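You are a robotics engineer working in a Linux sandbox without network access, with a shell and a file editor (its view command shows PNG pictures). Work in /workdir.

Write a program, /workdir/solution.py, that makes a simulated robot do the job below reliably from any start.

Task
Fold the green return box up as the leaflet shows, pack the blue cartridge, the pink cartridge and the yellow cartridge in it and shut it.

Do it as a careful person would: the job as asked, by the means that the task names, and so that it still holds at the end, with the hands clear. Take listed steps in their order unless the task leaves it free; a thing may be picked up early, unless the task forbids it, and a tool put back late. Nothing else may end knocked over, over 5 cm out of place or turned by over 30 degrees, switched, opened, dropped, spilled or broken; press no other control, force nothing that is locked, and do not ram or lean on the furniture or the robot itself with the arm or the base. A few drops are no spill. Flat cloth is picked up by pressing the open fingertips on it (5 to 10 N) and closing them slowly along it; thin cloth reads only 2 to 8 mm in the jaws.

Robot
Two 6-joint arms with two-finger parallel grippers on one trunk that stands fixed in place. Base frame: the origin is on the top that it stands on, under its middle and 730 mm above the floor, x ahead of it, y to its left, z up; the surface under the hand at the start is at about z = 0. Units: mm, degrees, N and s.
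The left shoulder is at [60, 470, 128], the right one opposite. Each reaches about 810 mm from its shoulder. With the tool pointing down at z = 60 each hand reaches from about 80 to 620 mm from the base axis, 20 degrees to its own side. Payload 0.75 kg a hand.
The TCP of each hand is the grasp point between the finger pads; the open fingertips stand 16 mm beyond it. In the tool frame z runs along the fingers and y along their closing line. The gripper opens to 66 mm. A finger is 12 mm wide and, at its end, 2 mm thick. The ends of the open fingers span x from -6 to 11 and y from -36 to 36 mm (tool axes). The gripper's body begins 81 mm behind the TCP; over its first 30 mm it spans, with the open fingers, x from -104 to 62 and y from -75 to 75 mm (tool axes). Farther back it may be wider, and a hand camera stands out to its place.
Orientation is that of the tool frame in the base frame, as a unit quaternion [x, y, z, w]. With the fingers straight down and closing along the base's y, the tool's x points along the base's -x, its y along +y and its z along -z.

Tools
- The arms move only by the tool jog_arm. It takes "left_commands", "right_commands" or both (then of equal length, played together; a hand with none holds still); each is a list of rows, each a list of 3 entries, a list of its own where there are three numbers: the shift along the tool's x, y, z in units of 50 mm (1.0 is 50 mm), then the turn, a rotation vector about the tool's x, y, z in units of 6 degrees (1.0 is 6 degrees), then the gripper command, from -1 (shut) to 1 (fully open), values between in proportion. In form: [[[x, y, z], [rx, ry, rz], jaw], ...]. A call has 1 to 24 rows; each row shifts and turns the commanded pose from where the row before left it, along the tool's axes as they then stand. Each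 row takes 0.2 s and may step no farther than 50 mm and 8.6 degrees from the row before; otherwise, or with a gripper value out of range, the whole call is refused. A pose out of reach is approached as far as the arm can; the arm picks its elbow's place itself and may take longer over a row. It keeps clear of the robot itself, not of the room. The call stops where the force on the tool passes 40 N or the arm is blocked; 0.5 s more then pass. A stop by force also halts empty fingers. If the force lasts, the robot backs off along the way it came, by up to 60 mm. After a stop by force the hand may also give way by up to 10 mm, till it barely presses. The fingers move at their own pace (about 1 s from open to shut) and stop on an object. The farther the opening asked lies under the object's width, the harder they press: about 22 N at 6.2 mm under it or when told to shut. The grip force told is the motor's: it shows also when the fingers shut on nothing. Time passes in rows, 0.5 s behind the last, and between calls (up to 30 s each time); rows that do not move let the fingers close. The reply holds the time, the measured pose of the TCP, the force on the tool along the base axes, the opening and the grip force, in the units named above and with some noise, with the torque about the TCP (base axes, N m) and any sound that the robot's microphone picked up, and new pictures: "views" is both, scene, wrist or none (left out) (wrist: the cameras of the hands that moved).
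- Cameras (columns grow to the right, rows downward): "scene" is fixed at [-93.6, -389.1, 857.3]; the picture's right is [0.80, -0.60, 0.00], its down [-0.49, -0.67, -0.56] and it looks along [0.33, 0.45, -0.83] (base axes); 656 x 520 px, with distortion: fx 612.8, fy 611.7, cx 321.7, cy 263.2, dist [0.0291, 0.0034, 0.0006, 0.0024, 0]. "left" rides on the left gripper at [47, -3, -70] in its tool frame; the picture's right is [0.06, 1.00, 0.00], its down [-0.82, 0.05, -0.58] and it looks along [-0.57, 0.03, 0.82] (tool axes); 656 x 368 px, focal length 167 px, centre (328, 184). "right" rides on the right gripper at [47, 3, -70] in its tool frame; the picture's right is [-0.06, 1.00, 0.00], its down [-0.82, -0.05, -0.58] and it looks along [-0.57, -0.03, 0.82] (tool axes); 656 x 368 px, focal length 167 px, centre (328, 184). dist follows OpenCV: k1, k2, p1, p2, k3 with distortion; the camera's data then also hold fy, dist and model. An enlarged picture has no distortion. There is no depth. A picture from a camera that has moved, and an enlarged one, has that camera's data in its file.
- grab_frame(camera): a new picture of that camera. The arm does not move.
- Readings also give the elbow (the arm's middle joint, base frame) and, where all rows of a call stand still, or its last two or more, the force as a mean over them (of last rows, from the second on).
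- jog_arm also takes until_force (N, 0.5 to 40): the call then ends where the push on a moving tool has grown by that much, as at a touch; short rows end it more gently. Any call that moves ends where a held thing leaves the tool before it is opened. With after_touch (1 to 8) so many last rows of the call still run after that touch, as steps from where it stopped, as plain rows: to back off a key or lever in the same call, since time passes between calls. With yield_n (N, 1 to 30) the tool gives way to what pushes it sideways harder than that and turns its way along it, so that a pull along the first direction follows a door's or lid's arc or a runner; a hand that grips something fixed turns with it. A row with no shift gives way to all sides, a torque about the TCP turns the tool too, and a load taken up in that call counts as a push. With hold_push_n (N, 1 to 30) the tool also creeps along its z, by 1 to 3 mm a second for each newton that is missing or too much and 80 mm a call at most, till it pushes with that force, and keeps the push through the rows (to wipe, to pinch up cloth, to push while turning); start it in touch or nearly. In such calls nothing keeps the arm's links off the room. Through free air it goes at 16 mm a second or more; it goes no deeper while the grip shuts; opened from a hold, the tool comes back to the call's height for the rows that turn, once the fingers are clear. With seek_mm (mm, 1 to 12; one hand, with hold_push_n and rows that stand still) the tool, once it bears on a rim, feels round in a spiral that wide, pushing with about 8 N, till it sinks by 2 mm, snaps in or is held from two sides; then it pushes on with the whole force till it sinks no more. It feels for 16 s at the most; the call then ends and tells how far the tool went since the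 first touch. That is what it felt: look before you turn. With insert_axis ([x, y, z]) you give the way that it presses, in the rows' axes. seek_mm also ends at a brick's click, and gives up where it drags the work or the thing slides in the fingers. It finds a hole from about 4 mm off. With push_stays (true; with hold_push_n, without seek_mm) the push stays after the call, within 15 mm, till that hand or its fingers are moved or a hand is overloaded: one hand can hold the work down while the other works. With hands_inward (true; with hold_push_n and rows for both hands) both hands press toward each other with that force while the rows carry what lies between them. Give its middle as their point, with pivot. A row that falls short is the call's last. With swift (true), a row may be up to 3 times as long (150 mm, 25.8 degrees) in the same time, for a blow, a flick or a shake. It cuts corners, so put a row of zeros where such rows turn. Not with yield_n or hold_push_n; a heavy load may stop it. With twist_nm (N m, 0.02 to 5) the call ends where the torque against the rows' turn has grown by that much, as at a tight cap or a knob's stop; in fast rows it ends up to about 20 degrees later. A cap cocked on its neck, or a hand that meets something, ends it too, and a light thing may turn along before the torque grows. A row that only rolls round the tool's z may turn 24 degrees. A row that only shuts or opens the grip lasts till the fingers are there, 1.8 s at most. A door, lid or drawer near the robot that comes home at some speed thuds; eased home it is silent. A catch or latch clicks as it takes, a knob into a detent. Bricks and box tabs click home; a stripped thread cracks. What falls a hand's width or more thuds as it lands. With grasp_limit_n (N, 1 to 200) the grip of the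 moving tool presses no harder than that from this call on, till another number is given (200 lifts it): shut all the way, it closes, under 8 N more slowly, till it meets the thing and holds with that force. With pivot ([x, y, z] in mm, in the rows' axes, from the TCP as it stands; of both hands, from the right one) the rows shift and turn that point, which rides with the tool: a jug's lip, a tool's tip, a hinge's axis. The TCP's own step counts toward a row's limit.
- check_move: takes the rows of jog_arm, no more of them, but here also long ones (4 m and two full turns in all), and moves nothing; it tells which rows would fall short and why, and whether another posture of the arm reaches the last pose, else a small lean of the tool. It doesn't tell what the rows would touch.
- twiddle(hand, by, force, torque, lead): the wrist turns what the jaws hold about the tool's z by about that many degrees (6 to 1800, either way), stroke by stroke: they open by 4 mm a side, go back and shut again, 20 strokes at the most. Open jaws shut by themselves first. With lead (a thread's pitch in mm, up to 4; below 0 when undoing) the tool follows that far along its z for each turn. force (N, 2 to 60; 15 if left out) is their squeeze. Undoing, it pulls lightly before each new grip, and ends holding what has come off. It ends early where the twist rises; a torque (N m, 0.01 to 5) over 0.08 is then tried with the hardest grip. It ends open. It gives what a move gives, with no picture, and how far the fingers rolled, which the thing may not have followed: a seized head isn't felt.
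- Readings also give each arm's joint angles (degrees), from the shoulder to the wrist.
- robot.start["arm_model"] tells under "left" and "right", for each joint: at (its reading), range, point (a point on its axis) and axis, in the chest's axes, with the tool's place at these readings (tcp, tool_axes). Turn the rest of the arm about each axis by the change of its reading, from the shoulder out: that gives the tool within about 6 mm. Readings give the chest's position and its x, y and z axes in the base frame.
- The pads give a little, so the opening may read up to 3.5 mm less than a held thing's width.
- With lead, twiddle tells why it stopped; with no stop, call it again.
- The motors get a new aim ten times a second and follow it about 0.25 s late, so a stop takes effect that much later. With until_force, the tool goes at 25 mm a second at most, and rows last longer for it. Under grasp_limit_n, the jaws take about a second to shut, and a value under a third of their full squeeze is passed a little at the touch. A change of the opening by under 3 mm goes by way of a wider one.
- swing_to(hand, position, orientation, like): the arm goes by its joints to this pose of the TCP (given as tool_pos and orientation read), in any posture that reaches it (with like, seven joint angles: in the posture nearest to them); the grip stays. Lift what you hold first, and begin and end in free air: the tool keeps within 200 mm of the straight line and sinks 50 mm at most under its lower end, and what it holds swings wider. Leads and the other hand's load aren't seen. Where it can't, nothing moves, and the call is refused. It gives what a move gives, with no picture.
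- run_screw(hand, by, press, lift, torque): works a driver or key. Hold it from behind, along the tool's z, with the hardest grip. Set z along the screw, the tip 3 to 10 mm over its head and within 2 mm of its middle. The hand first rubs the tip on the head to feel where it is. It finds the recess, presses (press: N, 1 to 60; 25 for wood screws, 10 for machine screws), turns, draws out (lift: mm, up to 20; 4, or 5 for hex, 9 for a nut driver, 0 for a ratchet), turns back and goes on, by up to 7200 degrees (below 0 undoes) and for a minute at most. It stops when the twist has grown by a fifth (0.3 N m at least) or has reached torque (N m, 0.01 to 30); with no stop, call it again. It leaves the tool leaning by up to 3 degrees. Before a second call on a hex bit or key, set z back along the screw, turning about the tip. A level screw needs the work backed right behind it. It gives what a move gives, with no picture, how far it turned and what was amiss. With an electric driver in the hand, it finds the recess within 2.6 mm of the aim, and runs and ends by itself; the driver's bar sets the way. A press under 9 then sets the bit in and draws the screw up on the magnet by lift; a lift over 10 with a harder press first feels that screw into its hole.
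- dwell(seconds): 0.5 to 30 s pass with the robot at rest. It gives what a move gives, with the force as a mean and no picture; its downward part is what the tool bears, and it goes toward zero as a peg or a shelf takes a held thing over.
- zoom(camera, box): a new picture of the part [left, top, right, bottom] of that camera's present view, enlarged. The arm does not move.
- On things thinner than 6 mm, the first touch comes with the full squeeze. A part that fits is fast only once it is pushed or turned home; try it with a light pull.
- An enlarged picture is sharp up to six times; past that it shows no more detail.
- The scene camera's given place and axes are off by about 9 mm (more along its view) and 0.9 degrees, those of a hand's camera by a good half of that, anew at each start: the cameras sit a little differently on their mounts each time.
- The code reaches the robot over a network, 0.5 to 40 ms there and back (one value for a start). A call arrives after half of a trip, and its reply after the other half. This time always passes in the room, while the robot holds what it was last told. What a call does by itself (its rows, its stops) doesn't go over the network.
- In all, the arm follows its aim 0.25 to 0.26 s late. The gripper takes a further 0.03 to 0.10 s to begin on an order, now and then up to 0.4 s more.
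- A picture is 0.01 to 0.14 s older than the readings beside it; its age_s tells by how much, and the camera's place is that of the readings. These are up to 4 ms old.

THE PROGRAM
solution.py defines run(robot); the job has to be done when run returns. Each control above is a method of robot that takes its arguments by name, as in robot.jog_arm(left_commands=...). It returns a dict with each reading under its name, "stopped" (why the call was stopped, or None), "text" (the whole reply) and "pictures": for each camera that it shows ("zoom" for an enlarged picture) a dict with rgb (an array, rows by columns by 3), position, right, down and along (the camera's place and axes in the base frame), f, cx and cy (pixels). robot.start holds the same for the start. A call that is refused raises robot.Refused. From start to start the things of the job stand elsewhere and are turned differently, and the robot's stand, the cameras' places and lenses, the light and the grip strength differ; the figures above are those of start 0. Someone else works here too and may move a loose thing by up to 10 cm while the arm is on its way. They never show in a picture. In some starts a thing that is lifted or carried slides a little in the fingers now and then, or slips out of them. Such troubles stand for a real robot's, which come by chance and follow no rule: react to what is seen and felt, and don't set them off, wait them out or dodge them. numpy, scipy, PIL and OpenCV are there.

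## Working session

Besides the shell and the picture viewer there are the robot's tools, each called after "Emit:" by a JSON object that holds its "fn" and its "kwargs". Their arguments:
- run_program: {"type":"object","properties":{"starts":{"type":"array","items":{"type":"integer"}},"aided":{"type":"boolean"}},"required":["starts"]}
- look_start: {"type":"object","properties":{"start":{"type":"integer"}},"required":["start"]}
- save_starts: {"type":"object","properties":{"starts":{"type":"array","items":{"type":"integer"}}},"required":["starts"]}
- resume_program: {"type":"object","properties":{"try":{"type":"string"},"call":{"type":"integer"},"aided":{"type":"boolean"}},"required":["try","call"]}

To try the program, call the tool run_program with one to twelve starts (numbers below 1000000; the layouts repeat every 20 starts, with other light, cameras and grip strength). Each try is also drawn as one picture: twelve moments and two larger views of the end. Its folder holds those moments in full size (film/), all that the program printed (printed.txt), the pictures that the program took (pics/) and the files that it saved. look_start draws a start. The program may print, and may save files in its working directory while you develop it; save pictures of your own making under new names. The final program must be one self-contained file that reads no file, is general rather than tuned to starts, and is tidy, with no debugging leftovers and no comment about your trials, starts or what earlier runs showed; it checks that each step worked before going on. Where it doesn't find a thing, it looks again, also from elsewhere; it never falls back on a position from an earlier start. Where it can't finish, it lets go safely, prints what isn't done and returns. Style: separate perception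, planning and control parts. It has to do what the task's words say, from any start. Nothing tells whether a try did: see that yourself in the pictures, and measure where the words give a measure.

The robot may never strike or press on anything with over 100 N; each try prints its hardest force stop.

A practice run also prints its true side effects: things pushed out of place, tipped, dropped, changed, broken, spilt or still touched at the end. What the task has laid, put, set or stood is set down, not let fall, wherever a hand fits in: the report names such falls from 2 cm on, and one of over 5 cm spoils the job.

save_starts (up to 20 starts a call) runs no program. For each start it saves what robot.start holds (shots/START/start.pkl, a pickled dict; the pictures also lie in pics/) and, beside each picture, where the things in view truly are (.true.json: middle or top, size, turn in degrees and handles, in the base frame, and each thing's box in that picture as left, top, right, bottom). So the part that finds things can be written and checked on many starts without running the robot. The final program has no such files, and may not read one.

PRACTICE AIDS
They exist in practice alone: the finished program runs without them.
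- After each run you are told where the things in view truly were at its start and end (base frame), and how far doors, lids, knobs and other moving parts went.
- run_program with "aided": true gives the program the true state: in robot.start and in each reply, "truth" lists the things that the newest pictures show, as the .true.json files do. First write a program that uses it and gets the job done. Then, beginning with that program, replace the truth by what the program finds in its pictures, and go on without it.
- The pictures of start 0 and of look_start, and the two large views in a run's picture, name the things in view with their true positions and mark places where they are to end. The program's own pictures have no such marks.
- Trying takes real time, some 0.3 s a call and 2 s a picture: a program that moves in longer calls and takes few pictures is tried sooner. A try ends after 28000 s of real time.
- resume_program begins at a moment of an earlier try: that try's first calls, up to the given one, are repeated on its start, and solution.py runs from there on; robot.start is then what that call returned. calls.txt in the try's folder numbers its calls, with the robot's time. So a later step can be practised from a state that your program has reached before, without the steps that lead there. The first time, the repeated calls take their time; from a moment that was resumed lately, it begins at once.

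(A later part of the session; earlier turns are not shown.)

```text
truly, parts that move: green return box right front ear turns from 90 (shut) to 0 (open) degrees: -0 at the start, -62.9 to 149.6 on the way, 89.6 at the end; green return box right side turns from 90 (shut) to 0 (open) degrees: -0 at the start, -0 to 156.4 on the way, 89.9 at the end; green return box right lid wing turns from 90 (shut) to 0 (open) degrees: 0 at the start, 0 to 158.7 on the way, 94.5 at the end; green return box lid flap turns from 90 (shut) to 0 (open) degrees: -0 at the start, -0 to 139.6 on the way, 86.3 at the end; green return box lid turns from 90 (shut) to 0 (open) degrees: -0 at the start, -0.3 to 95 on the way, 93.6 at the end; green return box inner wall turns from 90 (shut) to 0 (open) degrees: -0 at the start, -0 to 109.7 on the way, 87.1 at the end; green return box wall top turns from 90 (shut) to 0 (open) degrees: -0 at the start, -0.7 to 96.8 on the way, 92.2 at the end; green return box front wall turns from 90 (shut) to 0 (open) degrees: -0 at the start, -0.3 to 90.5 on the way, 89.5 at the end
The box is folded, packed and shut.

start 131: the program ran to its end; ended at 1430 s after 893 calls; force stops 0; side effects: none; picture: runs/083_start131/film.png
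truly, at the start (base frame, mm): green return box middle [260.0, 186.0, 2.0], turned 4.0 degrees; blue cartridge middle [184.0, -15.0, 8.0], turned 140.0 degrees; green return box inside top [260.0, 188.0, 3.0], turned 4.0 degrees; pink cartridge middle [377.0, -102.0, 8.0], turned 21.0 degrees; yellow cartridge middle [377.0, -188.0, 8.0], turned -173.0 degrees; green return box inner wall middle [272.0, 31.0, 2.0], turned to -0.0 degrees (shut 90.0, open 0.0); green return box wall top middle [269.0, 63.0, 2.0], turned to -0.0 degrees (shut 90.0, open 0.0); green return box right side middle [371.0, 194.0, 2.0], turned to -0.0 degrees (shut 90.0, open 0.0); green return box front wall middle [267.0, 95.0, 2.0], turned to -0.0 degrees (shut 90.0, open 0.0); green return box right front ear middle [377.0, 107.0, 2.0], turned to -0.0 degrees (shut 90.0, open 0.0); green return box back wall middle [254.0, 277.0, 2.0], turned to -0.0 degrees (shut 90.0, open 0.0); green return box right back ear middle [364.0, 281.0, 2.0], turned to 0.0 degrees (shut 90.0, open 0.0); green return box left front ear middle [156.0, 91.0, 2.0], turned to -0.0 degrees (shut 90.0, open 0.0); green return box left side middle [150.0, 178.0, 2.0], turned to -0.0 degrees (shut 90.0, open 0.0); green return box left back ear middle [144.0, 265.0, 2.0], turned to 0.0 degrees (shut 90.0, open 0.0); green return box lid middle [247.0, 362.0, 2.0], turned to -0.0 degrees (shut 90.0, open 0.0)
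truly, at the end (base frame, mm): green return box middle [226.0, -72.0, 2.0], turned 5.0 degrees; green return box inside top [226.0, -70.0, 3.0], turned 5.0 degrees; green return box wall top middle [231.0, -130.0, 59.0], turned to 91.4 degrees (shut 90.0, open 0.0); guide post middle [269.0, 691.0, 43.0], turned 90.0 degrees; guide post middle [221.0, 691.0, 43.0], turned 90.0 degrees; green return box front wall middle [232.0, -133.0, 31.0], turned to 89.5 degrees (shut 90.0, open 0.0); green return box inner wall middle [231.0, -126.0, 31.0], turned to 87.9 degrees (shut 90.0, open 0.0); green return box left front ear middle [179.0, -135.0, 31.0], turned to 89.6 degrees (shut 90.0, open 0.0); green return box lid flap middle [230.0, -122.0, 30.0], turned to 85.2 degrees (shut 90.0, open 0.0); leaflet middle [582.0, 293.0, 133.0], turned -96.0 degrees; guide post middle [269.0, 739.0, 43.0], turned 90.0 degrees; guide post middle [221.0, 739.0, 43.0], turned 90.0 degrees; wing nut middle [335.0, 715.0, 12.0], turned -90.0 degrees; green return box lid middle [225.0, -65.0, 57.0], turned to 94.6 degrees (shut 90.0, open 0.0); wing nut middle [390.0, 715.0, 12.0], turned -90.0 degrees; green return box right side middle [307.0, -64.0, 31.0], turned to 89.8 degrees (shut 90.0, open 0.0)
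truly, parts that move: green return box inner wall turns from 90 (shut) to 0 (open) degrees: -0 at the start, -0 to 109.6 on the way, 87.9 at the end; green return box wall top turns from 90 (shut) to 0 (open) degrees: -0 at the start, -0.6 to 98.3 on the way, 91.4 at the end; green return box right side turns from 90 (shut) to 0 (open) degrees: -0 at the start, -0 to 157.4 on the way, 89.8 at the end; green return box front wall turns from 90 (shut) to 0 (open) degrees: -0 at the start, -0.2 to 90.5 on the way, 89.5 at the end; green return box right front ear turns from 90 (shut) to 0 (open) degrees: -0 at the start, -66.4 to 148.7 on the way, 89.6 at the end; green return box back wall turns from 90 (shut) to 0 (open) degrees: -0 at the start, -0.8 to 90.5 on the way, 88 at the end; green return box right back ear turns from 90 (shut) to 0 (open) degrees: 0 at the start, -66.4 to 159.5 on the way, 89.6 at the end; green return box left front ear turns from 90 (shut) to 0 (open) degrees: -0 at the start, -28.3 to 148 on the way, 89.6 at the end
The box is folded, packed and shut.

start 133: the program ran to its end; ended at 1410 s after 904 calls; force stops 0; side effects: none; picture: runs/083_start133/film.png
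truly, at the start (base frame, mm): green return box middle [295.0, 174.0, 2.0], turned -7.0 degrees; blue cartridge middle [189.0, -112.0, 8.0], turned 153.0 degrees; green return box inside top [295.0, 176.0, 3.0], turned -7.0 degrees; pink cartridge middle [448.0, -62.0, 8.0], turned 85.0 degrees; yellow cartridge middle [424.0, -152.0, 8.0], turned 16.0 degrees; green return box right side middle [404.0, 160.0, 2.0], turned to -0.0 degrees (shut 90.0, open 0.0); green return box right back ear middle [415.0, 247.0, 2.0], turned to 0.0 degrees (shut 90.0, open 0.0); green return box back wall middle [306.0, 264.0, 2.0], turned to -0.0 degrees (shut 90.0, open 0.0); green return box right front ear middle [393.0, 73.0, 2.0], turned to -0.0 degrees (shut 90.0, open 0.0); green return box front wall middle [283.0, 84.0, 2.0], turned to -0.0 degrees (shut 90.0, open 0.0); green return box inner wall middle [275.0, 20.0, 2.0], turned to -0.0 degrees (shut 90.0, open 0.0); green return box right lid wing middle [414.0, 340.0, 2.0], turned to 0.0 degrees (shut 90.0, open 0.0); green return box wall top middle [279.0, 52.0, 2.0], turned to -0.0 degrees (shut 90.0, open 0.0); green return box lid middle [316.0, 349.0, 2.0], turned to -0.0 degrees (shut 90.0, open 0.0); green return box left side middle [185.0, 187.0, 2.0], turned to -0.0 degrees (shut 90.0, open 0.0); leaflet middle [598.0, 319.0, 133.0], turned -88.0 degrees
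truly, at the end (base frame, mm): green return box middle [211.0, -69.0, 2.0], turned -3.0 degrees; green return box inside top [211.0, -68.0, 3.0], turned -3.0 degrees; green return box wall top middle [208.0, -128.0, 59.0], turned to 92.8 degrees (shut 90.0, open 0.0); guide post middle [269.0, 691.0, 43.0], turned 90.0 degrees; guide post middle [221.0, 691.0, 43.0], turned 90.0 degrees; green return box front wall middle [208.0, -131.0, 31.0], turned to 89.5 degrees (shut 90.0, open 0.0); green return box inner wall middle [208.0, -124.0, 31.0], turned to 86.4 degrees (shut 90.0, open 0.0); green return box lid flap middle [208.0, -120.0, 35.0], turned to 87.5 degrees (shut 90.0, open 0.0); leaflet middle [598.0, 319.0, 133.0], turned -88.0 degrees; guide post middle [269.0, 739.0, 43.0], turned 90.0 degrees; guide post middle [221.0, 739.0, 43.0], turned 90.0 degrees; wing nut middle [335.0, 715.0, 12.0], turned -90.0 degrees; green return box lid middle [211.0, -62.0, 59.0], turned to 92.4 degrees (shut 90.0, open 0.0); green return box right lid wing middle [286.0, -69.0, 39.0], turned to 94.6 degrees (shut 90.0, open 0.0); green return box right side middle [292.0, -74.0, 31.0], turned to 89.8 degrees (shut 90.0, open 0.0); wing nut middle [390.0, 715.0, 12.0], turned -90.0 degrees
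truly, parts that move: green return box right side turns from 90 (shut) to 0 (open) degrees: -0 at the start, -0 to 155.4 on the way, 89.8 at the end; green return box right back ear turns from 90 (shut) to 0 (open) degrees: 0 at the start, -59.6 to 160.4 on the way, 92.3 at the end; green return box back wall turns from 90 (shut) to 0 (open) degrees: -0 at the start, -0.8 to 90.5 on the way, 88.2 at the end; green return box right front ear turns from 90 (shut) to 0 (open) degrees: -0 at the start, -59.6 to 146.7 on the way, 89.6 at the end; green return box front wall turns from 90 (shut) to 0 (open) degrees: -0 at the start, -0.4 to 90.5 on the way, 89.5 at the end; green return box inner wall turns from 90 (shut) to 0 (open) degrees: -0 at the start, -0 to 108.4 on the way, 86.4 at the end; green return box right lid wing turns from 90 (shut) to 0 (open) degrees: 0 at the start, 0 to 158.8 on the way, 94.6 at the end; green return box wall top turns from 90 (shut) to 0 (open) degrees: -0 at the start, -0.9 to 96.9 on the way, 92.8 at the end
The box is folded, packed and shut.

start 136: the program ran to its end; ended at 1445 s after 893 calls; force stops 1, the hardest at 40 N; side effects: none; picture: runs/083_start136/film.png
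truly, at the start (base frame, mm): green return box middle [142.0, 131.0, 2.0], turned -10.0 degrees; blue cartridge middle [61.0, -136.0, 8.0], turned -29.0 degrees; green return box inside top [142.0, 133.0, 3.0], turned -10.0 degrees; pink cartridge middle [370.0, 148.0, 8.0], turned 23.0 degrees; yellow cartridge middle [383.0, -41.0, 8.0], turned 111.0 degrees; leaflet middle [555.0, 201.0, 133.0], turned -91.0 degrees; green return box right front ear middle [236.0, 26.0, 2.0], turned to -0.0 degrees (shut 90.0, open 0.0); green return box right lid wing middle [270.0, 291.0, 2.0], turned to 0.0 degrees (shut 90.0, open 0.0); green return box right back ear middle [266.0, 198.0, 2.0], turned to 0.0 degrees (shut 90.0, open 0.0); green return box right side middle [251.0, 112.0, 2.0], turned to -0.0 degrees (shut 90.0, open 0.0); green return box lid middle [173.0, 305.0, 2.0], turned to -0.0 degrees (shut 90.0, open 0.0); green return box inner wall middle [115.0, -21.0, 2.0], turned to -0.0 degrees (shut 90.0, open 0.0); green return box wall top middle [121.0, 10.0, 2.0], turned to -0.0 degrees (shut 90.0, open 0.0); green return box lid flap middle [187.0, 384.0, 2.0], turned to -0.0 degrees (shut 90.0, open 0.0); green return box back wall middle [158.0, 221.0, 2.0], turned to -0.0 degrees (shut 90.0, open 0.0); green return box front wall middle [126.0, 42.0, 2.0], turned to -0.0 degrees (shut 90.0, open 0.0)
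truly, at the end (base frame, mm): green return box middle [215.0, -63.0, 2.0], turned -6.0 degrees; green return box inside top [215.0, -61.0, 3.0], turned -6.0 degrees; guide post middle [219.0, 641.0, 43.0], turned 90.0 degrees; guide post middle [171.0, 641.0, 43.0], turned 90.0 degrees; wing nut middle [285.0, 665.0, 12.0], turned -90.0 degrees; guide post middle [219.0, 689.0, 43.0], turned 90.0 degrees; wing nut middle [340.0, 665.0, 12.0], turned -90.0 degrees; green return box wall top middle [209.0, -121.0, 60.0], turned to 90.5 degrees (shut 90.0, open 0.0); guide post middle [171.0, 689.0, 43.0], turned 90.0 degrees; green return box front wall middle [209.0, -124.0, 31.0], turned to 89.5 degrees (shut 90.0, open 0.0); bale marker middle [400.0, 665.0, 9.0], turned -90.0 degrees; green return box inner wall middle [210.0, -117.0, 31.0], turned to 88.8 degrees (shut 90.0, open 0.0); green return box lid flap middle [210.0, -112.0, 32.0], turned to 86.5 degrees (shut 90.0, open 0.0); leaflet middle [555.0, 201.0, 133.0], turned -91.0 degrees; green return box right side middle [296.0, -71.0, 31.0], turned to 89.9 degrees (shut 90.0, open 0.0); green return box right lid wing middle [291.0, -66.0, 37.0], turned to 93.1 degrees (shut 90.0, open 0.0)
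truly, parts that move: green return box right front ear turns from 90 (shut) to 0 (open) degrees: -0 at the start, -28.4 to 150.5 on the way, 89.6 at the end; green return box right lid wing turns from 90 (shut) to 0 (open) degrees: 0 at the start, 0 to 156.7 on the way, 93.1 at the end; green return box right back ear turns from 90 (shut) to 0 (open) degrees: 0 at the start, -28.3 to 161.2 on the way, 90.7 at the end; green return box right side turns from 90 (shut) to 0 (open) degrees: -0 at the start, -0 to 147.2 on the way, 89.9 at the end; green return box lid turns from 90 (shut) to 0 (open) degrees: -0 at the start, -0.2 to 94.8 on the way, 93.4 at the end; green return box inner wall turns from 90 (shut) to 0 (open) degrees: -0 at the start, -0.1 to 105.4 on the way, 88.8 at the end; green return box wall top turns from 90 (shut) to 0 (open) degrees: -0 at the start, -0.7 to 96.4 on the way, 90.5 at the end; green return box lid flap turns from 90 (shut) to 0 (open) degrees: -0 at the start, -0 to 138.9 on the way, 86.5 at the end
The box is folded, packed and shut.

start 137: the program ran to its end; ended at 1321 s after 848 calls; force stops 0; side effects: none; picture: runs/083_start137/film.png
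truly, at the start (base frame, mm): green return box middle [209.0, 177.0, 2.0], turned -2.0 degrees; blue cartridge middle [233.0, -133.0, 8.0], turned -77.0 degrees; green return box inside top [210.0, 178.0, 3.0], turned -2.0 degrees; pink cartridge middle [146.0, -84.0, 8.0], turned 35.0 degrees; yellow cartridge middle [438.0, -67.0, 8.0], turned -160.0 degrees; green return box right side middle [320.0, 173.0, 2.0], turned to -0.0 degrees (shut 90.0, open 0.0); green return box right back ear middle [323.0, 260.0, 2.0], turned to 0.0 degrees (shut 90.0, open 0.0); green return box right front ear middle [317.0, 85.0, 2.0], turned to -0.0 degrees (shut 90.0, open 0.0); green return box back wall middle [213.0, 267.0, 2.0], turned to -0.0 degrees (shut 90.0, open 0.0); green return box inner wall middle [204.0, 22.0, 2.0], turned to -0.0 degrees (shut 90.0, open 0.0); green return box front wall middle [206.0, 86.0, 2.0], turned to -0.0 degrees (shut 90.0, open 0.0); green return box wall top middle [205.0, 54.0, 2.0], turned to -0.0 degrees (shut 90.0, open 0.0); green return box right lid wing middle [314.0, 352.0, 2.0], turned to 0.0 degrees (shut 90.0, open 0.0); green return box lid middle [216.0, 353.0, 2.0], turned to -0.0 degrees (shut 90.0, open 0.0); green return box left side middle [99.0, 181.0, 2.0], turned to -0.0 degrees (shut 90.0, open 0.0); green return box left back ear middle [102.0, 268.0, 2.0], turned to 0.0 degrees (shut 90.0, open 0.0)
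truly, at the end (base frame, mm): green return box middle [201.0, -67.0, 2.0], turned -3.0 degrees; green return box inside top [201.0, -66.0, 3.0], turned -3.0 degrees; guide post middle [269.0, 691.0, 43.0], turned 90.0 degrees; guide post middle [221.0, 691.0, 43.0], turned 90.0 degrees; green return box wall top middle [198.0, -126.0, 59.0], turned to 91.6 degrees (shut 90.0, open 0.0); green return box front wall middle [198.0, -129.0, 31.0], turned to 89.5 degrees (shut 90.0, open 0.0); green return box inner wall middle [198.0, -122.0, 31.0], turned to 87.7 degrees (shut 90.0, open 0.0); green return box lid flap middle [199.0, -118.0, 34.0], turned to 87.2 degrees (shut 90.0, open 0.0); guide post middle [269.0, 739.0, 43.0], turned 90.0 degrees; guide post middle [221.0, 739.0, 43.0], turned 90.0 degrees; wing nut middle [335.0, 715.0, 12.0], turned -90.0 degrees; wing nut middle [390.0, 715.0, 12.0], turned -90.0 degrees; green return box right lid wing middle [276.0, -67.0, 38.0], turned to 94.6 degrees (shut 90.0, open 0.0); green return box right side middle [282.0, -71.0, 31.0], turned to 90.3 degrees (shut 90.0, open 0.0); green return box lid middle [201.0, -60.0, 59.0], turned to 92.6 degrees (shut 90.0, open 0.0); leaflet middle [607.0, 240.0, 133.0], turned -91.0 degrees
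truly, parts that move: green return box right side turns from 90 (shut) to 0 (open) degrees: -0 at the start, -0 to 158.6 on the way, 90.3 at the end; green return box right back ear turns from 90 (shut) to 0 (open) degrees: 0 at the start, -70.2 to 160.1 on the way, 91 at the end; green return box right front ear turns from 90 (shut) to 0 (open) degrees: -0 at the start, -70.2 to 148.3 on the way, 89.6 at the end; green return box back wall turns from 90 (shut) to 0 (open) degrees: -0 at the start, -1 to 90.5 on the way, 87.9 at the end; green return box inner wall turns from 90 (shut) to 0 (open) degrees: -0 at the start, -0 to 102.3 on the way, 87.7 at the end; green return box front wall turns from 90 (shut) to 0 (open) degrees: -0 at the start, -0.2 to 90.5 on the way, 89.5 at the end; green return box wall top turns from 90 (shut) to 0 (open) degrees: -0 at the start, -0.9 to 97.1 on the way, 91.6 at the end; green return box right lid wing turns from 90 (shut) to 0 (open) degrees: 0 at the start, 0 to 159.2 on the way, 94.6 at the end
The box is folded, packed and shut.

start 138: the program ran to its end; ended at 1370 s after 897 calls; force stops 0; side effects: none; picture: runs/083_start138/film.png
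truly, at the start (base frame, mm): green return box middle [161.0, 223.0, 2.0], turned -8.0 degrees; blue cartridge middle [376.0, -16.0, 8.0], turned 96.0 degrees; green return box inside top [161.0, 224.0, 3.0], turned -8.0 degrees; pink cartridge middle [285.0, -186.0, 8.0], turned 72.0 degrees; yellow cartridge middle [247.0, -68.0, 8.0], turned 158.0 degrees; leaflet middle [545.0, 180.0, 133.0], turned -88.0 degrees; green return box right back ear middle [282.0, 294.0, 2.0], turned to 0.0 degrees (shut 90.0, open 0.0); green return box right lid wing middle [282.0, 387.0, 2.0], turned to 0.0 degrees (shut 90.0, open 0.0); green return box right side middle [271.0, 208.0, 2.0], turned to -0.0 degrees (shut 90.0, open 0.0); green return box right front ear middle [259.0, 121.0, 2.0], turned to -0.0 degrees (shut 90.0, open 0.0); green return box inner wall middle [140.0, 69.0, 2.0], turned to -0.0 degrees (shut 90.0, open 0.0); green return box back wall middle [173.0, 312.0, 2.0], turned to -0.0 degrees (shut 90.0, open 0.0); green return box wall top middle [144.0, 101.0, 2.0], turned to -0.0 degrees (shut 90.0, open 0.0); green return box lid middle [185.0, 397.0, 2.0], turned to -0.0 degrees (shut 90.0, open 0.0); green return box front wall middle [149.0, 133.0, 2.0], turned to -0.0 degrees (shut 90.0, open 0.0); green return box lid flap middle [196.0, 477.0, 2.0], turned to -0.0 degrees (shut 90.0, open 0.0)
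truly, at the end (base frame, mm): green return box middle [203.0, -63.0, 2.0], turned -2.0 degrees; blue cartridge middle [155.0, -59.0, 11.0], turned 92.0 degrees; green return box inside top [203.0, -61.0, 3.0], turned -2.0 degrees; guide post middle [219.0, 641.0, 43.0], turned 90.0 degrees; guide post middle [171.0, 641.0, 43.0], turned 90.0 degrees; green return box wall top middle [201.0, -121.0, 59.0], turned to 91.4 degrees (shut 90.0, open 0.0); wing nut middle [285.0, 665.0, 12.0], turned -90.0 degrees; guide post middle [219.0, 689.0, 43.0], turned 90.0 degrees; wing nut middle [340.0, 665.0, 12.0], turned -90.0 degrees; green return box front wall middle [201.0, -124.0, 31.0], turned to 89.5 degrees (shut 90.0, open 0.0); guide post middle [171.0, 689.0, 43.0], turned 90.0 degrees; green return box inner wall middle [201.0, -117.0, 31.0], turned to 87.9 degrees (shut 90.0, open 0.0); green return box lid flap middle [201.0, -113.0, 34.0], turned to 87.3 degrees (shut 90.0, open 0.0); bale marker middle [400.0, 665.0, 9.0], turned -90.0 degrees; green return box left front ear middle [149.0, -119.0, 31.0], turned to 89.6 degrees (shut 90.0, open 0.0); leaflet middle [545.0, 180.0, 133.0], turned -88.0 degrees
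truly, parts that move: green return box right back ear turns from 90 (shut) to 0 (open) degrees: 0 at the start, -68.7 to 158.9 on the way, 91.2 at the end; green return box right lid wing turns from 90 (shut) to 0 (open) degrees: 0 at the start, 0 to 160.1 on the way, 95.2 at the end; green return box right side turns from 90 (shut) to 0 (open) degrees: -0 at the start, -0 to 158.1 on the way, 89.9 at the end; green return box right front ear turns from 90 (shut) to 0 (open) degrees: -0 at the start, -68.7 to 149.2 on the way, 89.6 at the end; green return box inner wall turns from 90 (shut) to 0 (open) degrees: -0 at the start, -0 to 108.4 on the way, 87.9 at the end; green return box back wall turns from 90 (shut) to 0 (open) degrees: -0 at the start, -0.7 to 90.5 on the way, 87.9 at the end; green return box wall top turns from 90 (shut) to 0 (open) degrees: -0 at the start, -0.6 to 96.9 on the way, 91.4 at the end; green return box lid turns from 90 (shut) to 0 (open) degrees: -0 at the start, -0.3 to 93.4 on the way, 92.5 at the end
The box is folded, packed and shut.

start 139: the program ran to its end; ended at 1410 s after 918 calls; force stops 0; side effects: none; picture: runs/083_start139/film.png
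truly, at the start (base frame, mm): green return box middle [270.0, 44.0, 2.0], turned 20.0 degrees; blue cartridge middle [238.0, -247.0, 8.0], turned -177.0 degrees; green return box inside top [270.0, 45.0, 3.0], turned 20.0 degrees; pink cartridge middle [115.0, -129.0, 8.0], turned -128.0 degrees; yellow cartridge middle [443.0, -140.0, 8.0], turned 19.0 degrees; green return box right side middle [375.0, 81.0, 2.0], turned to -0.0 degrees (shut 90.0, open 0.0); green return box right front ear middle [404.0, -1.0, 2.0], turned to -0.0 degrees (shut 90.0, open 0.0); green return box front wall middle [301.0, -42.0, 2.0], turned to -0.0 degrees (shut 90.0, open 0.0); green return box wall top middle [312.0, -72.0, 2.0], turned to -0.0 degrees (shut 90.0, open 0.0); green return box right back ear middle [345.0, 164.0, 2.0], turned to 0.0 degrees (shut 90.0, open 0.0); green return box inner wall middle [323.0, -102.0, 2.0], turned to -0.0 degrees (shut 90.0, open 0.0); leaflet middle [553.0, 123.0, 133.0], turned -91.0 degrees; green return box back wall middle [240.0, 129.0, 2.0], turned to -0.0 degrees (shut 90.0, open 0.0); green return box left side middle [166.0, 6.0, 2.0], turned to -0.0 degrees (shut 90.0, open 0.0); green return box left front ear middle [196.0, -76.0, 2.0], turned to -0.0 degrees (shut 90.0, open 0.0); green return box right lid wing middle [302.0, 245.0, 2.0], turned to 0.0 degrees (shut 90.0, open 0.0)
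truly, at the end (base frame, mm): green return box middle [223.0, -31.0, 2.0], turned 4.0 degrees; green return box inside top [223.0, -30.0, 3.0], turned 4.0 degrees; guide post middle [219.0, 591.0, 43.0], turned 90.0 degrees; wing nut middle [285.0, 615.0, 12.0], turned -90.0 degrees; wing nut middle [340.0, 615.0, 12.0], turned -90.0 degrees; green return box wall top middle [227.0, -90.0, 60.0], turned to 88.3 degrees (shut 90.0, open 0.0); green return box front wall middle [228.0, -93.0, 31.0], turned to 89.5 degrees (shut 90.0, open 0.0); green return box inner wall middle [227.0, -86.0, 31.0], turned to 91.0 degrees (shut 90.0, open 0.0); green return box lid flap middle [227.0, -82.0, 33.0], turned to 86.7 degrees (shut 90.0, open 0.0); green return box lid middle [223.0, -24.0, 58.0], turned to 93.2 degrees (shut 90.0, open 0.0); leaflet middle [553.0, 123.0, 133.0], turned -91.0 degrees; green return box back wall middle [219.0, 31.0, 31.0], turned to 88.0 degrees (shut 90.0, open 0.0); green return box right lid wing middle [298.0, -21.0, 38.0], turned to 93.9 degrees (shut 90.0, open 0.0); green return box right side middle [304.0, -26.0, 31.0], turned to 90.0 degrees (shut 90.0, open 0.0)
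truly, parts that move: green return box right side turns from 90 (shut) to 0 (open) degrees: -0 at the start, -0 to 155 on the way, 90 at the end; green return box right front ear turns from 90 (shut) to 0 (open) degrees: -0 at the start, -58.1 to 146.2 on the way, 89.6 at the end; green return box front wall turns from 90 (shut) to 0 (open) degrees: -0 at the start, -0.2 to 90.6 on the way, 89.5 at the end; green return box wall top turns from 90 (shut) to 0 (open) degrees: -0 at the start, -0.4 to 97.1 on the way, 88.3 at the end; green return box right back ear turns from 90 (shut) to 0 (open) degrees: 0 at the start, -58.1 to 161.2 on the way, 91.1 at the end; green return box inner wall turns from 90 (shut) to 0 (open) degrees: -0 at the start, -0 to 109.5 on the way, 91 at the end; green return box back wall turns from 90 (shut) to 0 (open) degrees: -0 at the start, -0.7 to 90.5 on the way, 88 at the end; green return box left side turns from 90 (shut) to 0 (open) degrees: -0 at the start, -0 to 147.7 on the way, 89.9 at the end
The box is folded, packed and shut.

start 130: the program ran to its end; ended at 1721 s after 1159 calls; force stops 0; side effects: none; picture: runs/083_start130/film.png
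truly, at the start (base frame, mm): green return box middle [146.0, 195.0, 2.0], turned 22.0 degrees; blue cartridge middle [137.0, -206.0, 8.0], turned 113.0 degrees; green return box inside top [145.0, 196.0, 3.0], turned 22.0 degrees; pink cartridge middle [268.0, -19.0, 8.0], turned 158.0 degrees; yellow cartridge middle [174.0, -73.0, 8.0], turned 20.0 degrees; leaflet middle [448.0, 250.0, 133.0], turned -92.0 degrees; green return box inner wall middle [205.0, 51.0, 2.0], turned to -0.0 degrees (shut 90.0, open 0.0); green return box right side middle [248.0, 237.0, 2.0], turned to -0.0 degrees (shut 90.0, open 0.0); green return box right front ear middle [281.0, 155.0, 2.0], turned to -0.0 degrees (shut 90.0, open 0.0); green return box right back ear middle [215.0, 318.0, 2.0], turned to 0.0 degrees (shut 90.0, open 0.0); green return box wall top middle [192.0, 81.0, 2.0], turned to -0.0 degrees (shut 90.0, open 0.0); green return box front wall middle [180.0, 111.0, 2.0], turned to -0.0 degrees (shut 90.0, open 0.0); green return box right lid wing middle [169.0, 398.0, 2.0], turned to 0.0 degrees (shut 90.0, open 0.0); green return box back wall middle [112.0, 279.0, 2.0], turned to -0.0 degrees (shut 90.0, open 0.0); green return box left front ear middle [77.0, 72.0, 2.0], turned to -0.0 degrees (shut 90.0, open 0.0); green return box lid middle [79.0, 358.0, 2.0], turned to -0.0 degrees (shut 90.0, open 0.0)
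truly, at the end (base frame, mm): green return box middle [218.0, -56.0, 2.0], turned 1.0 degrees; blue cartridge middle [172.0, -50.0, 11.0], turned 92.0 degrees; green return box inside top [218.0, -55.0, 3.0], turned 1.0 degrees; leaflet middle [448.0, 250.0, 133.0], turned -92.0 degrees; guide post middle [119.0, 641.0, 43.0], turned 90.0 degrees; wing nut middle [240.0, 665.0, 12.0], turned -90.0 degrees; bale marker middle [300.0, 665.0, 9.0], turned -90.0 degrees; wing nut middle [185.0, 665.0, 12.0], turned -90.0 degrees; green return box wall top middle [219.0, -115.0, 60.0], turned to 90.5 degrees (shut 90.0, open 0.0); green return box front wall middle [220.0, -118.0, 31.0], turned to 89.5 degrees (shut 90.0, open 0.0); green return box inner wall middle [219.0, -111.0, 31.0], turned to 88.8 degrees (shut 90.0, open 0.0); green return box lid flap middle [219.0, -107.0, 32.0], turned to 86.3 degrees (shut 90.0, open 0.0); green return box lid middle [218.0, -50.0, 58.0], turned to 93.6 degrees (shut 90.0, open 0.0); green return box right side middle [300.0, -55.0, 31.0], turned to 89.9 degrees (shut 90.0, open 0.0); green return box right lid wing middle [294.0, -50.0, 37.0], turned to 94.2 degrees (shut 90.0, open 0.0); green return box left lid wing middle [142.0, -53.0, 37.0], turned to 93.1 degrees (shut 90.0, open 0.0)
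truly, parts that move: green return box inner wall turns from 90 (shut) to 0 (open) degrees: -0 at the start, -0 to 109.4 on the way, 88.8 at the end; green return box right side turns from 90 (shut) to 0 (open) degrees: -0 at the start, -0 to 154.6 on the way, 89.9 at the end; green return box right front ear turns from 90 (shut) to 0 (open) degrees: -0 at the start, -57.2 to 145.8 on the way, 89.6 at the end; green return box right back ear turns from 90 (shut) to 0 (open) degrees: 0 at the start, -57.2 to 158.3 on the way, 90.8 at the end; green return box wall top turns from 90 (shut) to 0 (open) degrees: -0 at the start, -0.2 to 96.9 on the way, 90.5 at the end; green return box front wall turns from 90 (shut) to 0 (open) degrees: -0 at the start, -0.6 to 90.5 on the way, 89.5 at the end; green return box right lid wing turns from 90 (shut) to 0 (open) degrees: 0 at the start, 0 to 158.2 on the way, 94.2 at the end; green return box back wall turns from 90 (shut) to 0 (open) degrees: -0 at the start, -0.7 to 90.5 on the way, 88 at the end
The box is folded, packed and shut.

start 126: the program ran to its end; ended at 1518 s after 977 calls; force stops 0; side effects: none; picture: runs/083_start126/film.png
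truly, at the start (base frame, mm): green return box middle [251.0, 197.0, 2.0], turned -153.0 degrees; blue cartridge middle [179.0, -54.0, 8.0], turned 145.0 degrees; green return box inside top [252.0, 195.0, 3.0], turned -153.0 degrees; pink cartridge middle [449.0, -160.0, 8.0], turned 108.0 degrees; yellow cartridge middle [306.0, -234.0, 8.0], turned 64.0 degrees; green return box left side middle [349.0, 248.0, 2.0], turned to -0.0 degrees (shut 90.0, open 0.0); green return box left back ear middle [389.0, 170.0, 2.0], turned to 0.0 degrees (shut 90.0, open 0.0); green return box back wall middle [293.0, 116.0, 2.0], turned to -0.0 degrees (shut 90.0, open 0.0); green return box left front ear middle [309.0, 325.0, 2.0], turned to -0.0 degrees (shut 90.0, open 0.0); green return box left lid wing middle [420.0, 83.0, 2.0], turned to 0.0 degrees (shut 90.0, open 0.0); green return box lid flap middle [369.0, -32.0, 2.0], turned to -0.0 degrees (shut 90.0, open 0.0); green return box front wall middle [209.0, 277.0, 2.0], turned to -0.0 degrees (shut 90.0, open 0.0); green return box lid middle [332.0, 40.0, 2.0], turned to -0.0 degrees (shut 90.0, open 0.0); green return box right lid wing middle [246.0, -7.0, 2.0], turned to 0.0 degrees (shut 90.0, open 0.0); green return box wall top middle [194.0, 306.0, 2.0], turned to -0.0 degrees (shut 90.0, open 0.0); leaflet middle [593.0, 79.0, 133.0], turned -89.0 degrees
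truly, at the end (base frame, mm): green return box middle [208.0, 98.0, 2.0], turned -174.0 degrees; blue cartridge middle [255.0, 100.0, 11.0], turned 96.0 degrees; green return box inside top [208.0, 96.0, 3.0], turned -174.0 degrees; pink cartridge middle [161.0, 86.0, 11.0], turned 97.0 degrees; yellow cartridge middle [208.0, 91.0, 11.0], turned 96.0 degrees; guide post middle [269.0, 591.0, 43.0], turned 90.0 degrees; guide post middle [221.0, 591.0, 43.0], turned 90.0 degrees; guide post middle [269.0, 639.0, 43.0], turned 90.0 degrees; guide post middle [221.0, 639.0, 43.0], turned 90.0 degrees; wing nut middle [335.0, 615.0, 12.0], turned -90.0 degrees; green return box wall top middle [202.0, 156.0, 60.0], turned to 90.8 degrees (shut 90.0, open 0.0); wing nut middle [390.0, 615.0, 12.0], turned -90.0 degrees; green return box front wall middle [202.0, 159.0, 31.0], turned to 89.5 degrees (shut 90.0, open 0.0); green return box inner wall middle [203.0, 152.0, 31.0], turned to 88.5 degrees (shut 90.0, open 0.0); bale marker middle [450.0, 615.0, 9.0], turned -90.0 degrees; green return box right front ear middle [150.0, 151.0, 31.0], turned to 89.6 degrees (shut 90.0, open 0.0)
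truly, parts that move: green return box left side turns from 90 (shut) to 0 (open) degrees: -0 at the start, -0 to 153.4 on the way, 89.4 at the end; green return box left back ear turns from 90 (shut) to 0 (open) degrees: 0 at the start, -52.4 to 160.5 on the way, 89.9 at the end; green return box back wall turns from 90 (shut) to 0 (open) degrees: -0 at the start, -0.8 to 90.5 on the way, 36.3 at the end; green return box left front ear turns from 90 (shut) to 0 (open) degrees: -0 at the start, -52.5 to 145.8 on the way, 89.6 at the end; green return box left lid wing turns from 90 (shut) to 0 (open) degrees: 0 at the start, 0 to 158.2 on the way, 94.3 at the end; green return box lid flap turns from 90 (shut) to 0 (open) degrees: -0 at the start, -0 to 127.7 on the way, 73.5 at the end; green return box front wall turns from 90 (shut) to 0 (open) degrees: -0 at the start, -0.1 to 90.5 on the way, 89.5 at the end; green return box lid turns from 90 (shut) to 0 (open) degrees: -0 at the start, -0.3 to 54.8 on the way, 28.3 at the end
Stopped: the box does not show as expected. Not done: shut the lid.

start 141: the program ran to its end; ended at 1381 s after 872 calls; force stops 0; side effects: none; picture: runs/083_start141/film.png
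truly, at the start (base frame, mm): green return box middle [263.0, 134.0, 2.0], turned 17.0 degrees; blue cartridge middle [178.0, -237.0, 8.0], turned 156.0 degrees; green return box inside top [263.0, 136.0, 3.0], turned 17.0 degrees; pink cartridge middle [350.0, -104.0, 8.0], turned 66.0 degrees; yellow cartridge middle [184.0, -110.0, 8.0], turned -118.0 degrees; green return box right front ear middle [395.0, 84.0, 2.0], turned to -0.0 degrees (shut 90.0, open 0.0); green return box front wall middle [290.0, 48.0, 2.0], turned to -0.0 degrees (shut 90.0, open 0.0); green return box right side middle [369.0, 167.0, 2.0], turned to -0.0 degrees (shut 90.0, open 0.0); green return box wall top middle [300.0, 17.0, 2.0], turned to -0.0 degrees (shut 90.0, open 0.0); green return box inner wall middle [309.0, -14.0, 2.0], turned to -0.0 degrees (shut 90.0, open 0.0); green return box right back ear middle [343.0, 251.0, 2.0], turned to 0.0 degrees (shut 90.0, open 0.0); green return box back wall middle [236.0, 221.0, 2.0], turned to -0.0 degrees (shut 90.0, open 0.0); green return box left front ear middle [184.0, 18.0, 2.0], turned to -0.0 degrees (shut 90.0, open 0.0); green return box left side middle [158.0, 102.0, 2.0], turned to -0.0 degrees (shut 90.0, open 0.0); leaflet middle [605.0, 168.0, 133.0], turned -93.0 degrees; green return box left back ear middle [132.0, 185.0, 2.0], turned to 0.0 degrees (shut 90.0, open 0.0)
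truly, at the end (base frame, mm): green return box middle [213.0, -62.0, 2.0], turned 2.0 degrees; blue cartridge middle [164.0, -58.0, 11.0], turned -89.0 degrees; green return box inside top [213.0, -60.0, 3.0], turned 2.0 degrees; guide post middle [221.0, 591.0, 43.0], turned 90.0 degrees; guide post middle [221.0, 639.0, 43.0], turned 90.0 degrees; wing nut middle [335.0, 615.0, 12.0], turned -90.0 degrees; wing nut middle [390.0, 615.0, 12.0], turned -90.0 degrees; green return box wall top middle [215.0, -120.0, 59.0], turned to 91.8 degrees (shut 90.0, open 0.0); green return box front wall middle [215.0, -123.0, 31.0], turned to 89.5 degrees (shut 90.0, open 0.0); bale marker middle [450.0, 615.0, 9.0], turned -90.0 degrees; green return box inner wall middle [215.0, -116.0, 31.0], turned to 87.5 degrees (shut 90.0, open 0.0); green return box lid flap middle [215.0, -112.0, 33.0], turned to 86.7 degrees (shut 90.0, open 0.0); green return box left front ear middle [163.0, -122.0, 31.0], turned to 89.6 degrees (shut 90.0, open 0.0); green return box lid middle [213.0, -55.0, 58.0], turned to 93.2 degrees (shut 90.0, open 0.0); green return box right lid wing middle [288.0, -54.0, 38.0], turned to 94.4 degrees (shut 90.0, open 0.0); green return box right side middle [294.0, -59.0, 31.0], turned to 89.8 degrees (shut 90.0, open 0.0)
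truly, parts that move: green return box right front ear turns from 90 (shut) to 0 (open) degrees: -0 at the start, -31.1 to 147.4 on the way, 89.6 at the end; green return box front wall turns from 90 (shut) to 0 (open) degrees: -0 at the start, -0.6 to 90.5 on the way, 89.5 at the end; green return box right side turns from 90 (shut) to 0 (open) degrees: -0 at the start, -0 to 147.7 on the way, 89.8 at the end; green return box wall top turns from 90 (shut) to 0 (open) degrees: -0 at the start, -0.6 to 96.5 on the way, 91.8 at the end; green return box inner wall turns from 90 (shut) to 0 (open) degrees: -0 at the start, -0.1 to 108 on the way, 87.5 at the end; green return box right back ear turns from 90 (shut) to 0 (open) degrees: 0 at the start, -31.1 to 159.7 on the way, 90.9 at the end; green return box back wall turns from 90 (shut) to 0 (open) degrees: -0 at the start, -0.9 to 90.5 on the way, 88 at the end; green return box left front ear turns from 90 (shut) to 0 (open) degrees: -0 at the start, -43.6 to 146.5 on the way, 89.6 at the end
The box is folded, packed and shut.
```

```bash
cd /workdir && cp solution.py solution_083.py && ls runs/083_start126 runs/083_start126/film && tail -40 runs/083_start126/calls.txt | cut -c1-200; cat runs/083_start126/printed.txt; ls runs/083_start126/pics | tail -12
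```

```text
runs/083_start126:
calls.txt
film
film.png
pics
printed.txt
solution.py

runs/083_start126/film:
00_0s.png
01_49s.png
02_116s.png
03_183s.png
04_300s.png
05_484s.png
06_748s.png
07_923s.png
08_1138s.png
09_1407s.png
10_1469s.png
11_1518s.png
938 1455.7 s jog_arm
939 1455.7 s zoom
940 1455.8 s grab_frame
941 1456.1 s grab_frame
942 1457.7 s jog_arm
943 1458.6 s jog_arm
944 1460.5 s jog_arm
945 1464.9 s jog_arm
946 1468.9 s jog_arm
947 1469.0 s zoom
948 1469.0 s grab_frame
949 1469.4 s grab_frame
950 1470.9 s jog_arm
951 1471.9 s jog_arm
952 1473.8 s jog_arm
953 1478.2 s jog_arm
954 1482.2 s jog_arm
955 1482.2 s zoom
956 1482.3 s grab_frame
957 1482.6 s grab_frame
958 1484.2 s jog_arm
959 1485.2 s jog_arm
960 1487.2 s jog_arm
961 1491.6 s jog_arm
962 1495.6 s jog_arm
963 1495.7 s zoom
964 1495.8 s grab_frame
965 1496.1 s grab_frame
966 1497.7 s jog_arm
967 1498.6 s jog_arm
968 1500.5 s jog_arm
969 1504.9 s jog_arm
970 1508.9 s jog_arm
971 1509.0 s zoom
972 1509.0 s grab_frame
973 1509.3 s grab_frame
974 1510.9 s jog_arm
975 1511.8 s jog_arm
976 1514.0 s jog_arm
977 1518.3 s jog_arm
Stopped: the box does not show as expected. Not done: shut the lid.
981_scene.json
981_scene.png
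991_zoom.json
991_zoom.png
992_right.json
992_right.png
993_scene.json
993_scene.png
998_zoom.json
998_zoom.png
999_right.json
999_right.png
```

View /workdir/runs/083_start126/film.png

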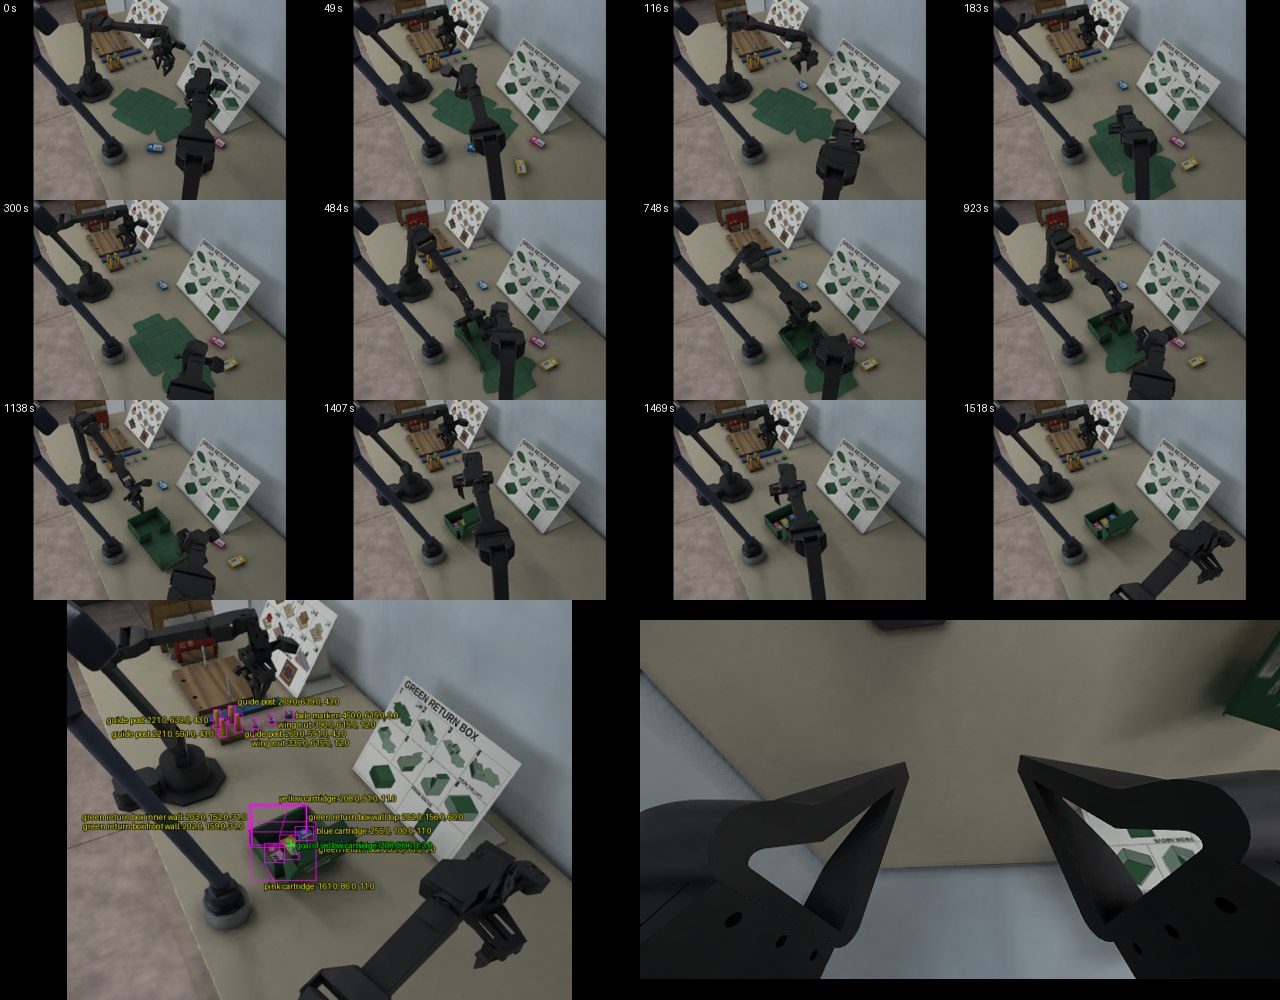

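```bash
cd /workdir && cat src/7job.py
```

```text
# ---------------------------------------------------------------- the job

class Job(Skills):
    """The leaflet's steps. Each one does only what is still missing, and checks the outcome."""
    # The angle that a crease is bent to, the angle at which it is to come to rest, and the least that will do.
    BENDS = {**dict.fromkeys(SIDES, (151, 89, 84)), **dict.fromkeys(WINGS, (158, 95, 89)), 'flap': (120, 68, 52),
             **dict.fromkeys(EARS[:2], (166, 94, 82)), **dict.fromkeys(EARS[2:], (145, 84, 68))}
    SLOTS = {'blue': -46, 'pink': 46, 'yellow': 0}

    def steps(self):
        return [('find the things', self.survey), ('lay the blank ready', self.lay_out),
                ('fold the side walls up', self.fold_sides), ('turn the ears in', self.fold_ears),
                ('roll the front wall over the ears', self.roll_front), ('lock the front wall', self.lock_front),
                ("fold the lid's wings and flap in", self.fold_lid_parts), ('raise the back wall', self.raise_back),
                ('pack the cartridges', self.pack), ('shut the lid', self.shut)]

    def attempt(self, step, tries=8):
        for left in reversed(range(tries)):
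            try:
                if left < tries - 1 and self.roles:
                    self.inspect('rear', (0, 20, 30))
                return step()
            except (Trouble, self.robot.Refused) as trouble:
                log('TROUBLE', trouble, where())  # DEV
                self.let_go()
                if not left:
                    raise Trouble(trouble) from None

    def survey(self):
        pictures = self.robot.start['pictures']
        if self.box is None:
            self.eyes.find_all([self.eyes.view_of(pictures['scene'])] +
                               [View(pictures[hand], camera_pose(pictures[hand])) for hand in HANDS])
        for view in self.search():
            self.eyes.find_all([view])
            if self.box and self.room.leaflet is not None and len(self.room.cartridges) == len(COLOURS):
                break
        if self.box is None:
            raise Trouble('the blank is not to be seen')
        self.calibrate(VIEWS[:5], 0)
        self.eyes.find_all([self.eyes.view()])
        left, right = self.hands.arms
        self.roles = {'rear': left, 'front': right} if self.box.pose[1, 1] > 0 else {'rear': right, 'front': left}

    def place(self, ahead, toward_rear):
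        """A place for the box with its lid toward the rear hand."""
        side = np.sign(self.roles['rear'].chain.shoulder[1])
        return planar(ahead, toward_rear * side, 90 - 90 * side)

    def lay_out(self):
        self.set_stage(self.place(200, 85), STROKES['sides'] + STROKES['ears'] + STROKES['roll'])
        self.calibrate(VIEWS, 4)

    def bend(self, name, skill):
        """Bend a crease, each time a little farther, till it stays."""
        aim, wanted, least = self.BENDS[name]
        for _ in range(3):
            if self.box[name] >= least:
                return
            if skill == self.fold:
                self.start_crease(name)
            skill(name, aim)
            if self.box[name] > 45:
                aim = min(176, aim + min(14, (wanted - self.box[name]) / 0.56))
        if self.box[name] < least - 5:
            raise Trouble(f'the {name} does not stay folded')

    def fold_up(self, names):
        for name in names:
            self.start_crease(name)
        for name in names:
            self.bend(name, self.fold)

    def fold_sides(self):
        self.fold_up(SIDES)

    def fold_ears(self):
        for name in EARS:
            self.bend(name, self.turn_ear)

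    def roll_front(self):
        if self.is_rolled():
            return
        bent = self.box['top'] + self.box['inner'] > 50
        if not bent:
            self.start_crease('inner')
        stroke = CUP if bent else brake_stroke(self.box['inner'])
        self.make_room(stroke, CUP, FLOOR_PIN)
        arm, flip = self.approach(stroke, FLOOR_PIN)
        pin = self.hold(FLOOR_PIN)
        if not bent:
            self.brake(arm, flip)
            if self.box['top'] + self.box['inner'] < 50:
                raise Trouble("the front wall's top has not bent")
        self.cup(arm, flip, pin)

    def lock_front(self):
        self.roll_front()
        self.make_room(LOCK, SQUEEZE)
        for x in (0, 45, -45):
            if x and not self.hands.clicks:
                arm, flip = self.approach(SQUEEZE)
                self.go(arm, SQUEEZE.poses(flip)[1], step=10, free=True)
                self.squeeze(arm, flip)
            self.lock(x)
            if self.hands.clicks > 1:
                break
        if not self.hands.clicks:
            raise Trouble('the tabs have not clicked home')
        self.room.box = self.box.folded(dict.fromkeys((*ROLL, *SIDES, *EARS[2:]), 90))

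    def fold_lid_parts(self):
        self.set_stage(self.place(205, -55), STROKES['lid'])
        self.fold_up(['flap'])
        self.fold_up(WINGS)

    def raise_back(self):
        if self.box['back'] < 12:
            self.lift_lid()
        if self.box['back'] < 12:
            raise Trouble('the lid has not come up')
        arm, flip, holder = self.push_lid(10)
        self.hands.wait(4)
        self.go(arm, *(lid_pushing(flip, *stop) for stop in steps([(90, 10), (55, 8)], 6)),
                lid_pushing(flip, 55, 8, 45), lid_pushing(flip, 55, 8, 45, 40), step=8)
        self.look()
        self.hands.rise(holder, 120)
        if self.box['back'] < 32:
            raise Trouble('the back wall has not come up')

    def pack(self):
        for colour, x in self.SLOTS.items():
            for _ in range(3):
                if colour in self.room.cartridges and self.room.packed(colour):
                    break
                self.inspect('front', (0, 0, 30))
                self.carry(colour, [self.box.pose @ shift(x, 5, CARD) @ turn(UP, 90)], -12 * np.sign(x))
        views = self.inspect('front', (0, 0, 10))
        for colour in COLOURS:
            if not (self.eyes.find_cartridge(colour, views[1:], 9) and self.room.packed(colour)):
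                self.find(colour)
                raise Trouble(f'the {colour} cartridge is not in the box')

    def is_shut(self):
        return self.box['back'] > 80 and self.box['back'] + self.box['lid'] > 162

    def shut(self):
        if not self.is_shut():
            self.tuck(*self.push_lid(52))
        self.go_home(*self.hands.arms)
        self.expect_lid(self.box['back'], self.box['lid'], self.box['flap'])
        views = self.inspect('front', (0, -40, 50))
        if not self.is_shut() or self.eyes.shows_contents(views):
            raise Trouble('the lid has not stayed shut')
        self.go_home(*self.hands.arms)


def run(robot):
    job = Job(robot)
    steps_left = job.steps()
    try:
        while steps_left:
            job.attempt(steps_left[0][1])
            steps_left.pop(0)
    except Trouble as trouble:
        print(f'Stopped: {trouble}. Not done: {", ".join(name for name, _ in steps_left)}.')
    else:
        print('The box is folded, packed and shut.')
```

```bash
cd /workdir && sed -n 880,940p runs/083_start126/calls.txt | awk '{printf "%s %s %s | ", $1,$2,$4}'; echo; ls runs/083_start126/pics | sort -n | tail -60 | grep png | tr '\n' ' '; grep -n "does not show as expected" -B45 -A25 src/6skills.py | cut -c1-130
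```

```text
880 1347.0 grab_frame | 881 1348.1 jog_arm | 882 1349.5 jog_arm | 883 1350.9 jog_arm | 884 1351.8 jog_arm | 885 1352.9 jog_arm | 886 1354.0 jog_arm | 887 1357.0 jog_arm | 888 1358.3 jog_arm | 889 1363.7 jog_arm | 890 1365.6 jog_arm | 891 1366.5 jog_arm | 892 1367.7 jog_arm | 893 1368.6 jog_arm | 894 1370.3 jog_arm | 895 1373.2 jog_arm | 896 1374.6 jog_arm | 897 1375.9 jog_arm | 898 1377.0 jog_arm | 899 1378.0 jog_arm | 900 1379.9 jog_arm | 901 1381.0 jog_arm | 902 1381.9 jog_arm | 903 1384.0 jog_arm | 904 1385.1 jog_arm | 905 1386.0 jog_arm | 906 1387.9 jog_arm | 907 1390.7 jog_arm | 908 1394.4 jog_arm | 909 1398.2 jog_arm | 910 1398.2 zoom | 911 1398.3 grab_frame | 912 1407.0 grab_frame | 913 1419.7 jog_arm | 914 1419.7 zoom | 915 1419.8 grab_frame | 916 1420.1 grab_frame | 917 1421.5 jog_arm | 918 1425.1 jog_arm | 919 1425.1 zoom | 920 1425.2 grab_frame | 921 1425.2 grab_frame | 922 1425.6 grab_frame | 923 1427.5 jog_arm | 924 1428.4 jog_arm | 925 1430.3 jog_arm | 926 1431.9 jog_arm | 927 1432.8 jog_arm | 928 1434.9 jog_arm | 929 1437.5 jog_arm | 930 1440.6 jog_arm | 931 1444.6 jog_arm | 932 1444.7 zoom | 933 1444.7 grab_frame | 934 1445.1 grab_frame | 935 1446.6 jog_arm | 936 1447.7 jog_arm | 937 1451.7 jog_arm | 938 1455.7 jog_arm | 939 1455.7 zoom | 940 1455.8 grab_frame | 
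938_left.png 939_right.png 969_zoom.png 970_right.png 971_scene.png 973_zoom.png 974_right.png 975_scene.png 978_zoom.png 979_left.png 980_right.png 981_scene.png 991_zoom.png 992_right.png 993_scene.png 998_zoom.png 999_right.png 1000_scene.png 1006_zoom.png 1007_right.png 1008_scene.png 1014_zoom.png 1015_right.png 1016_scene.png 1022_zoom.png 1023_right.png 1024_scene.png 1030_zoom.png 1031_right.png 1032_scene.png 
```

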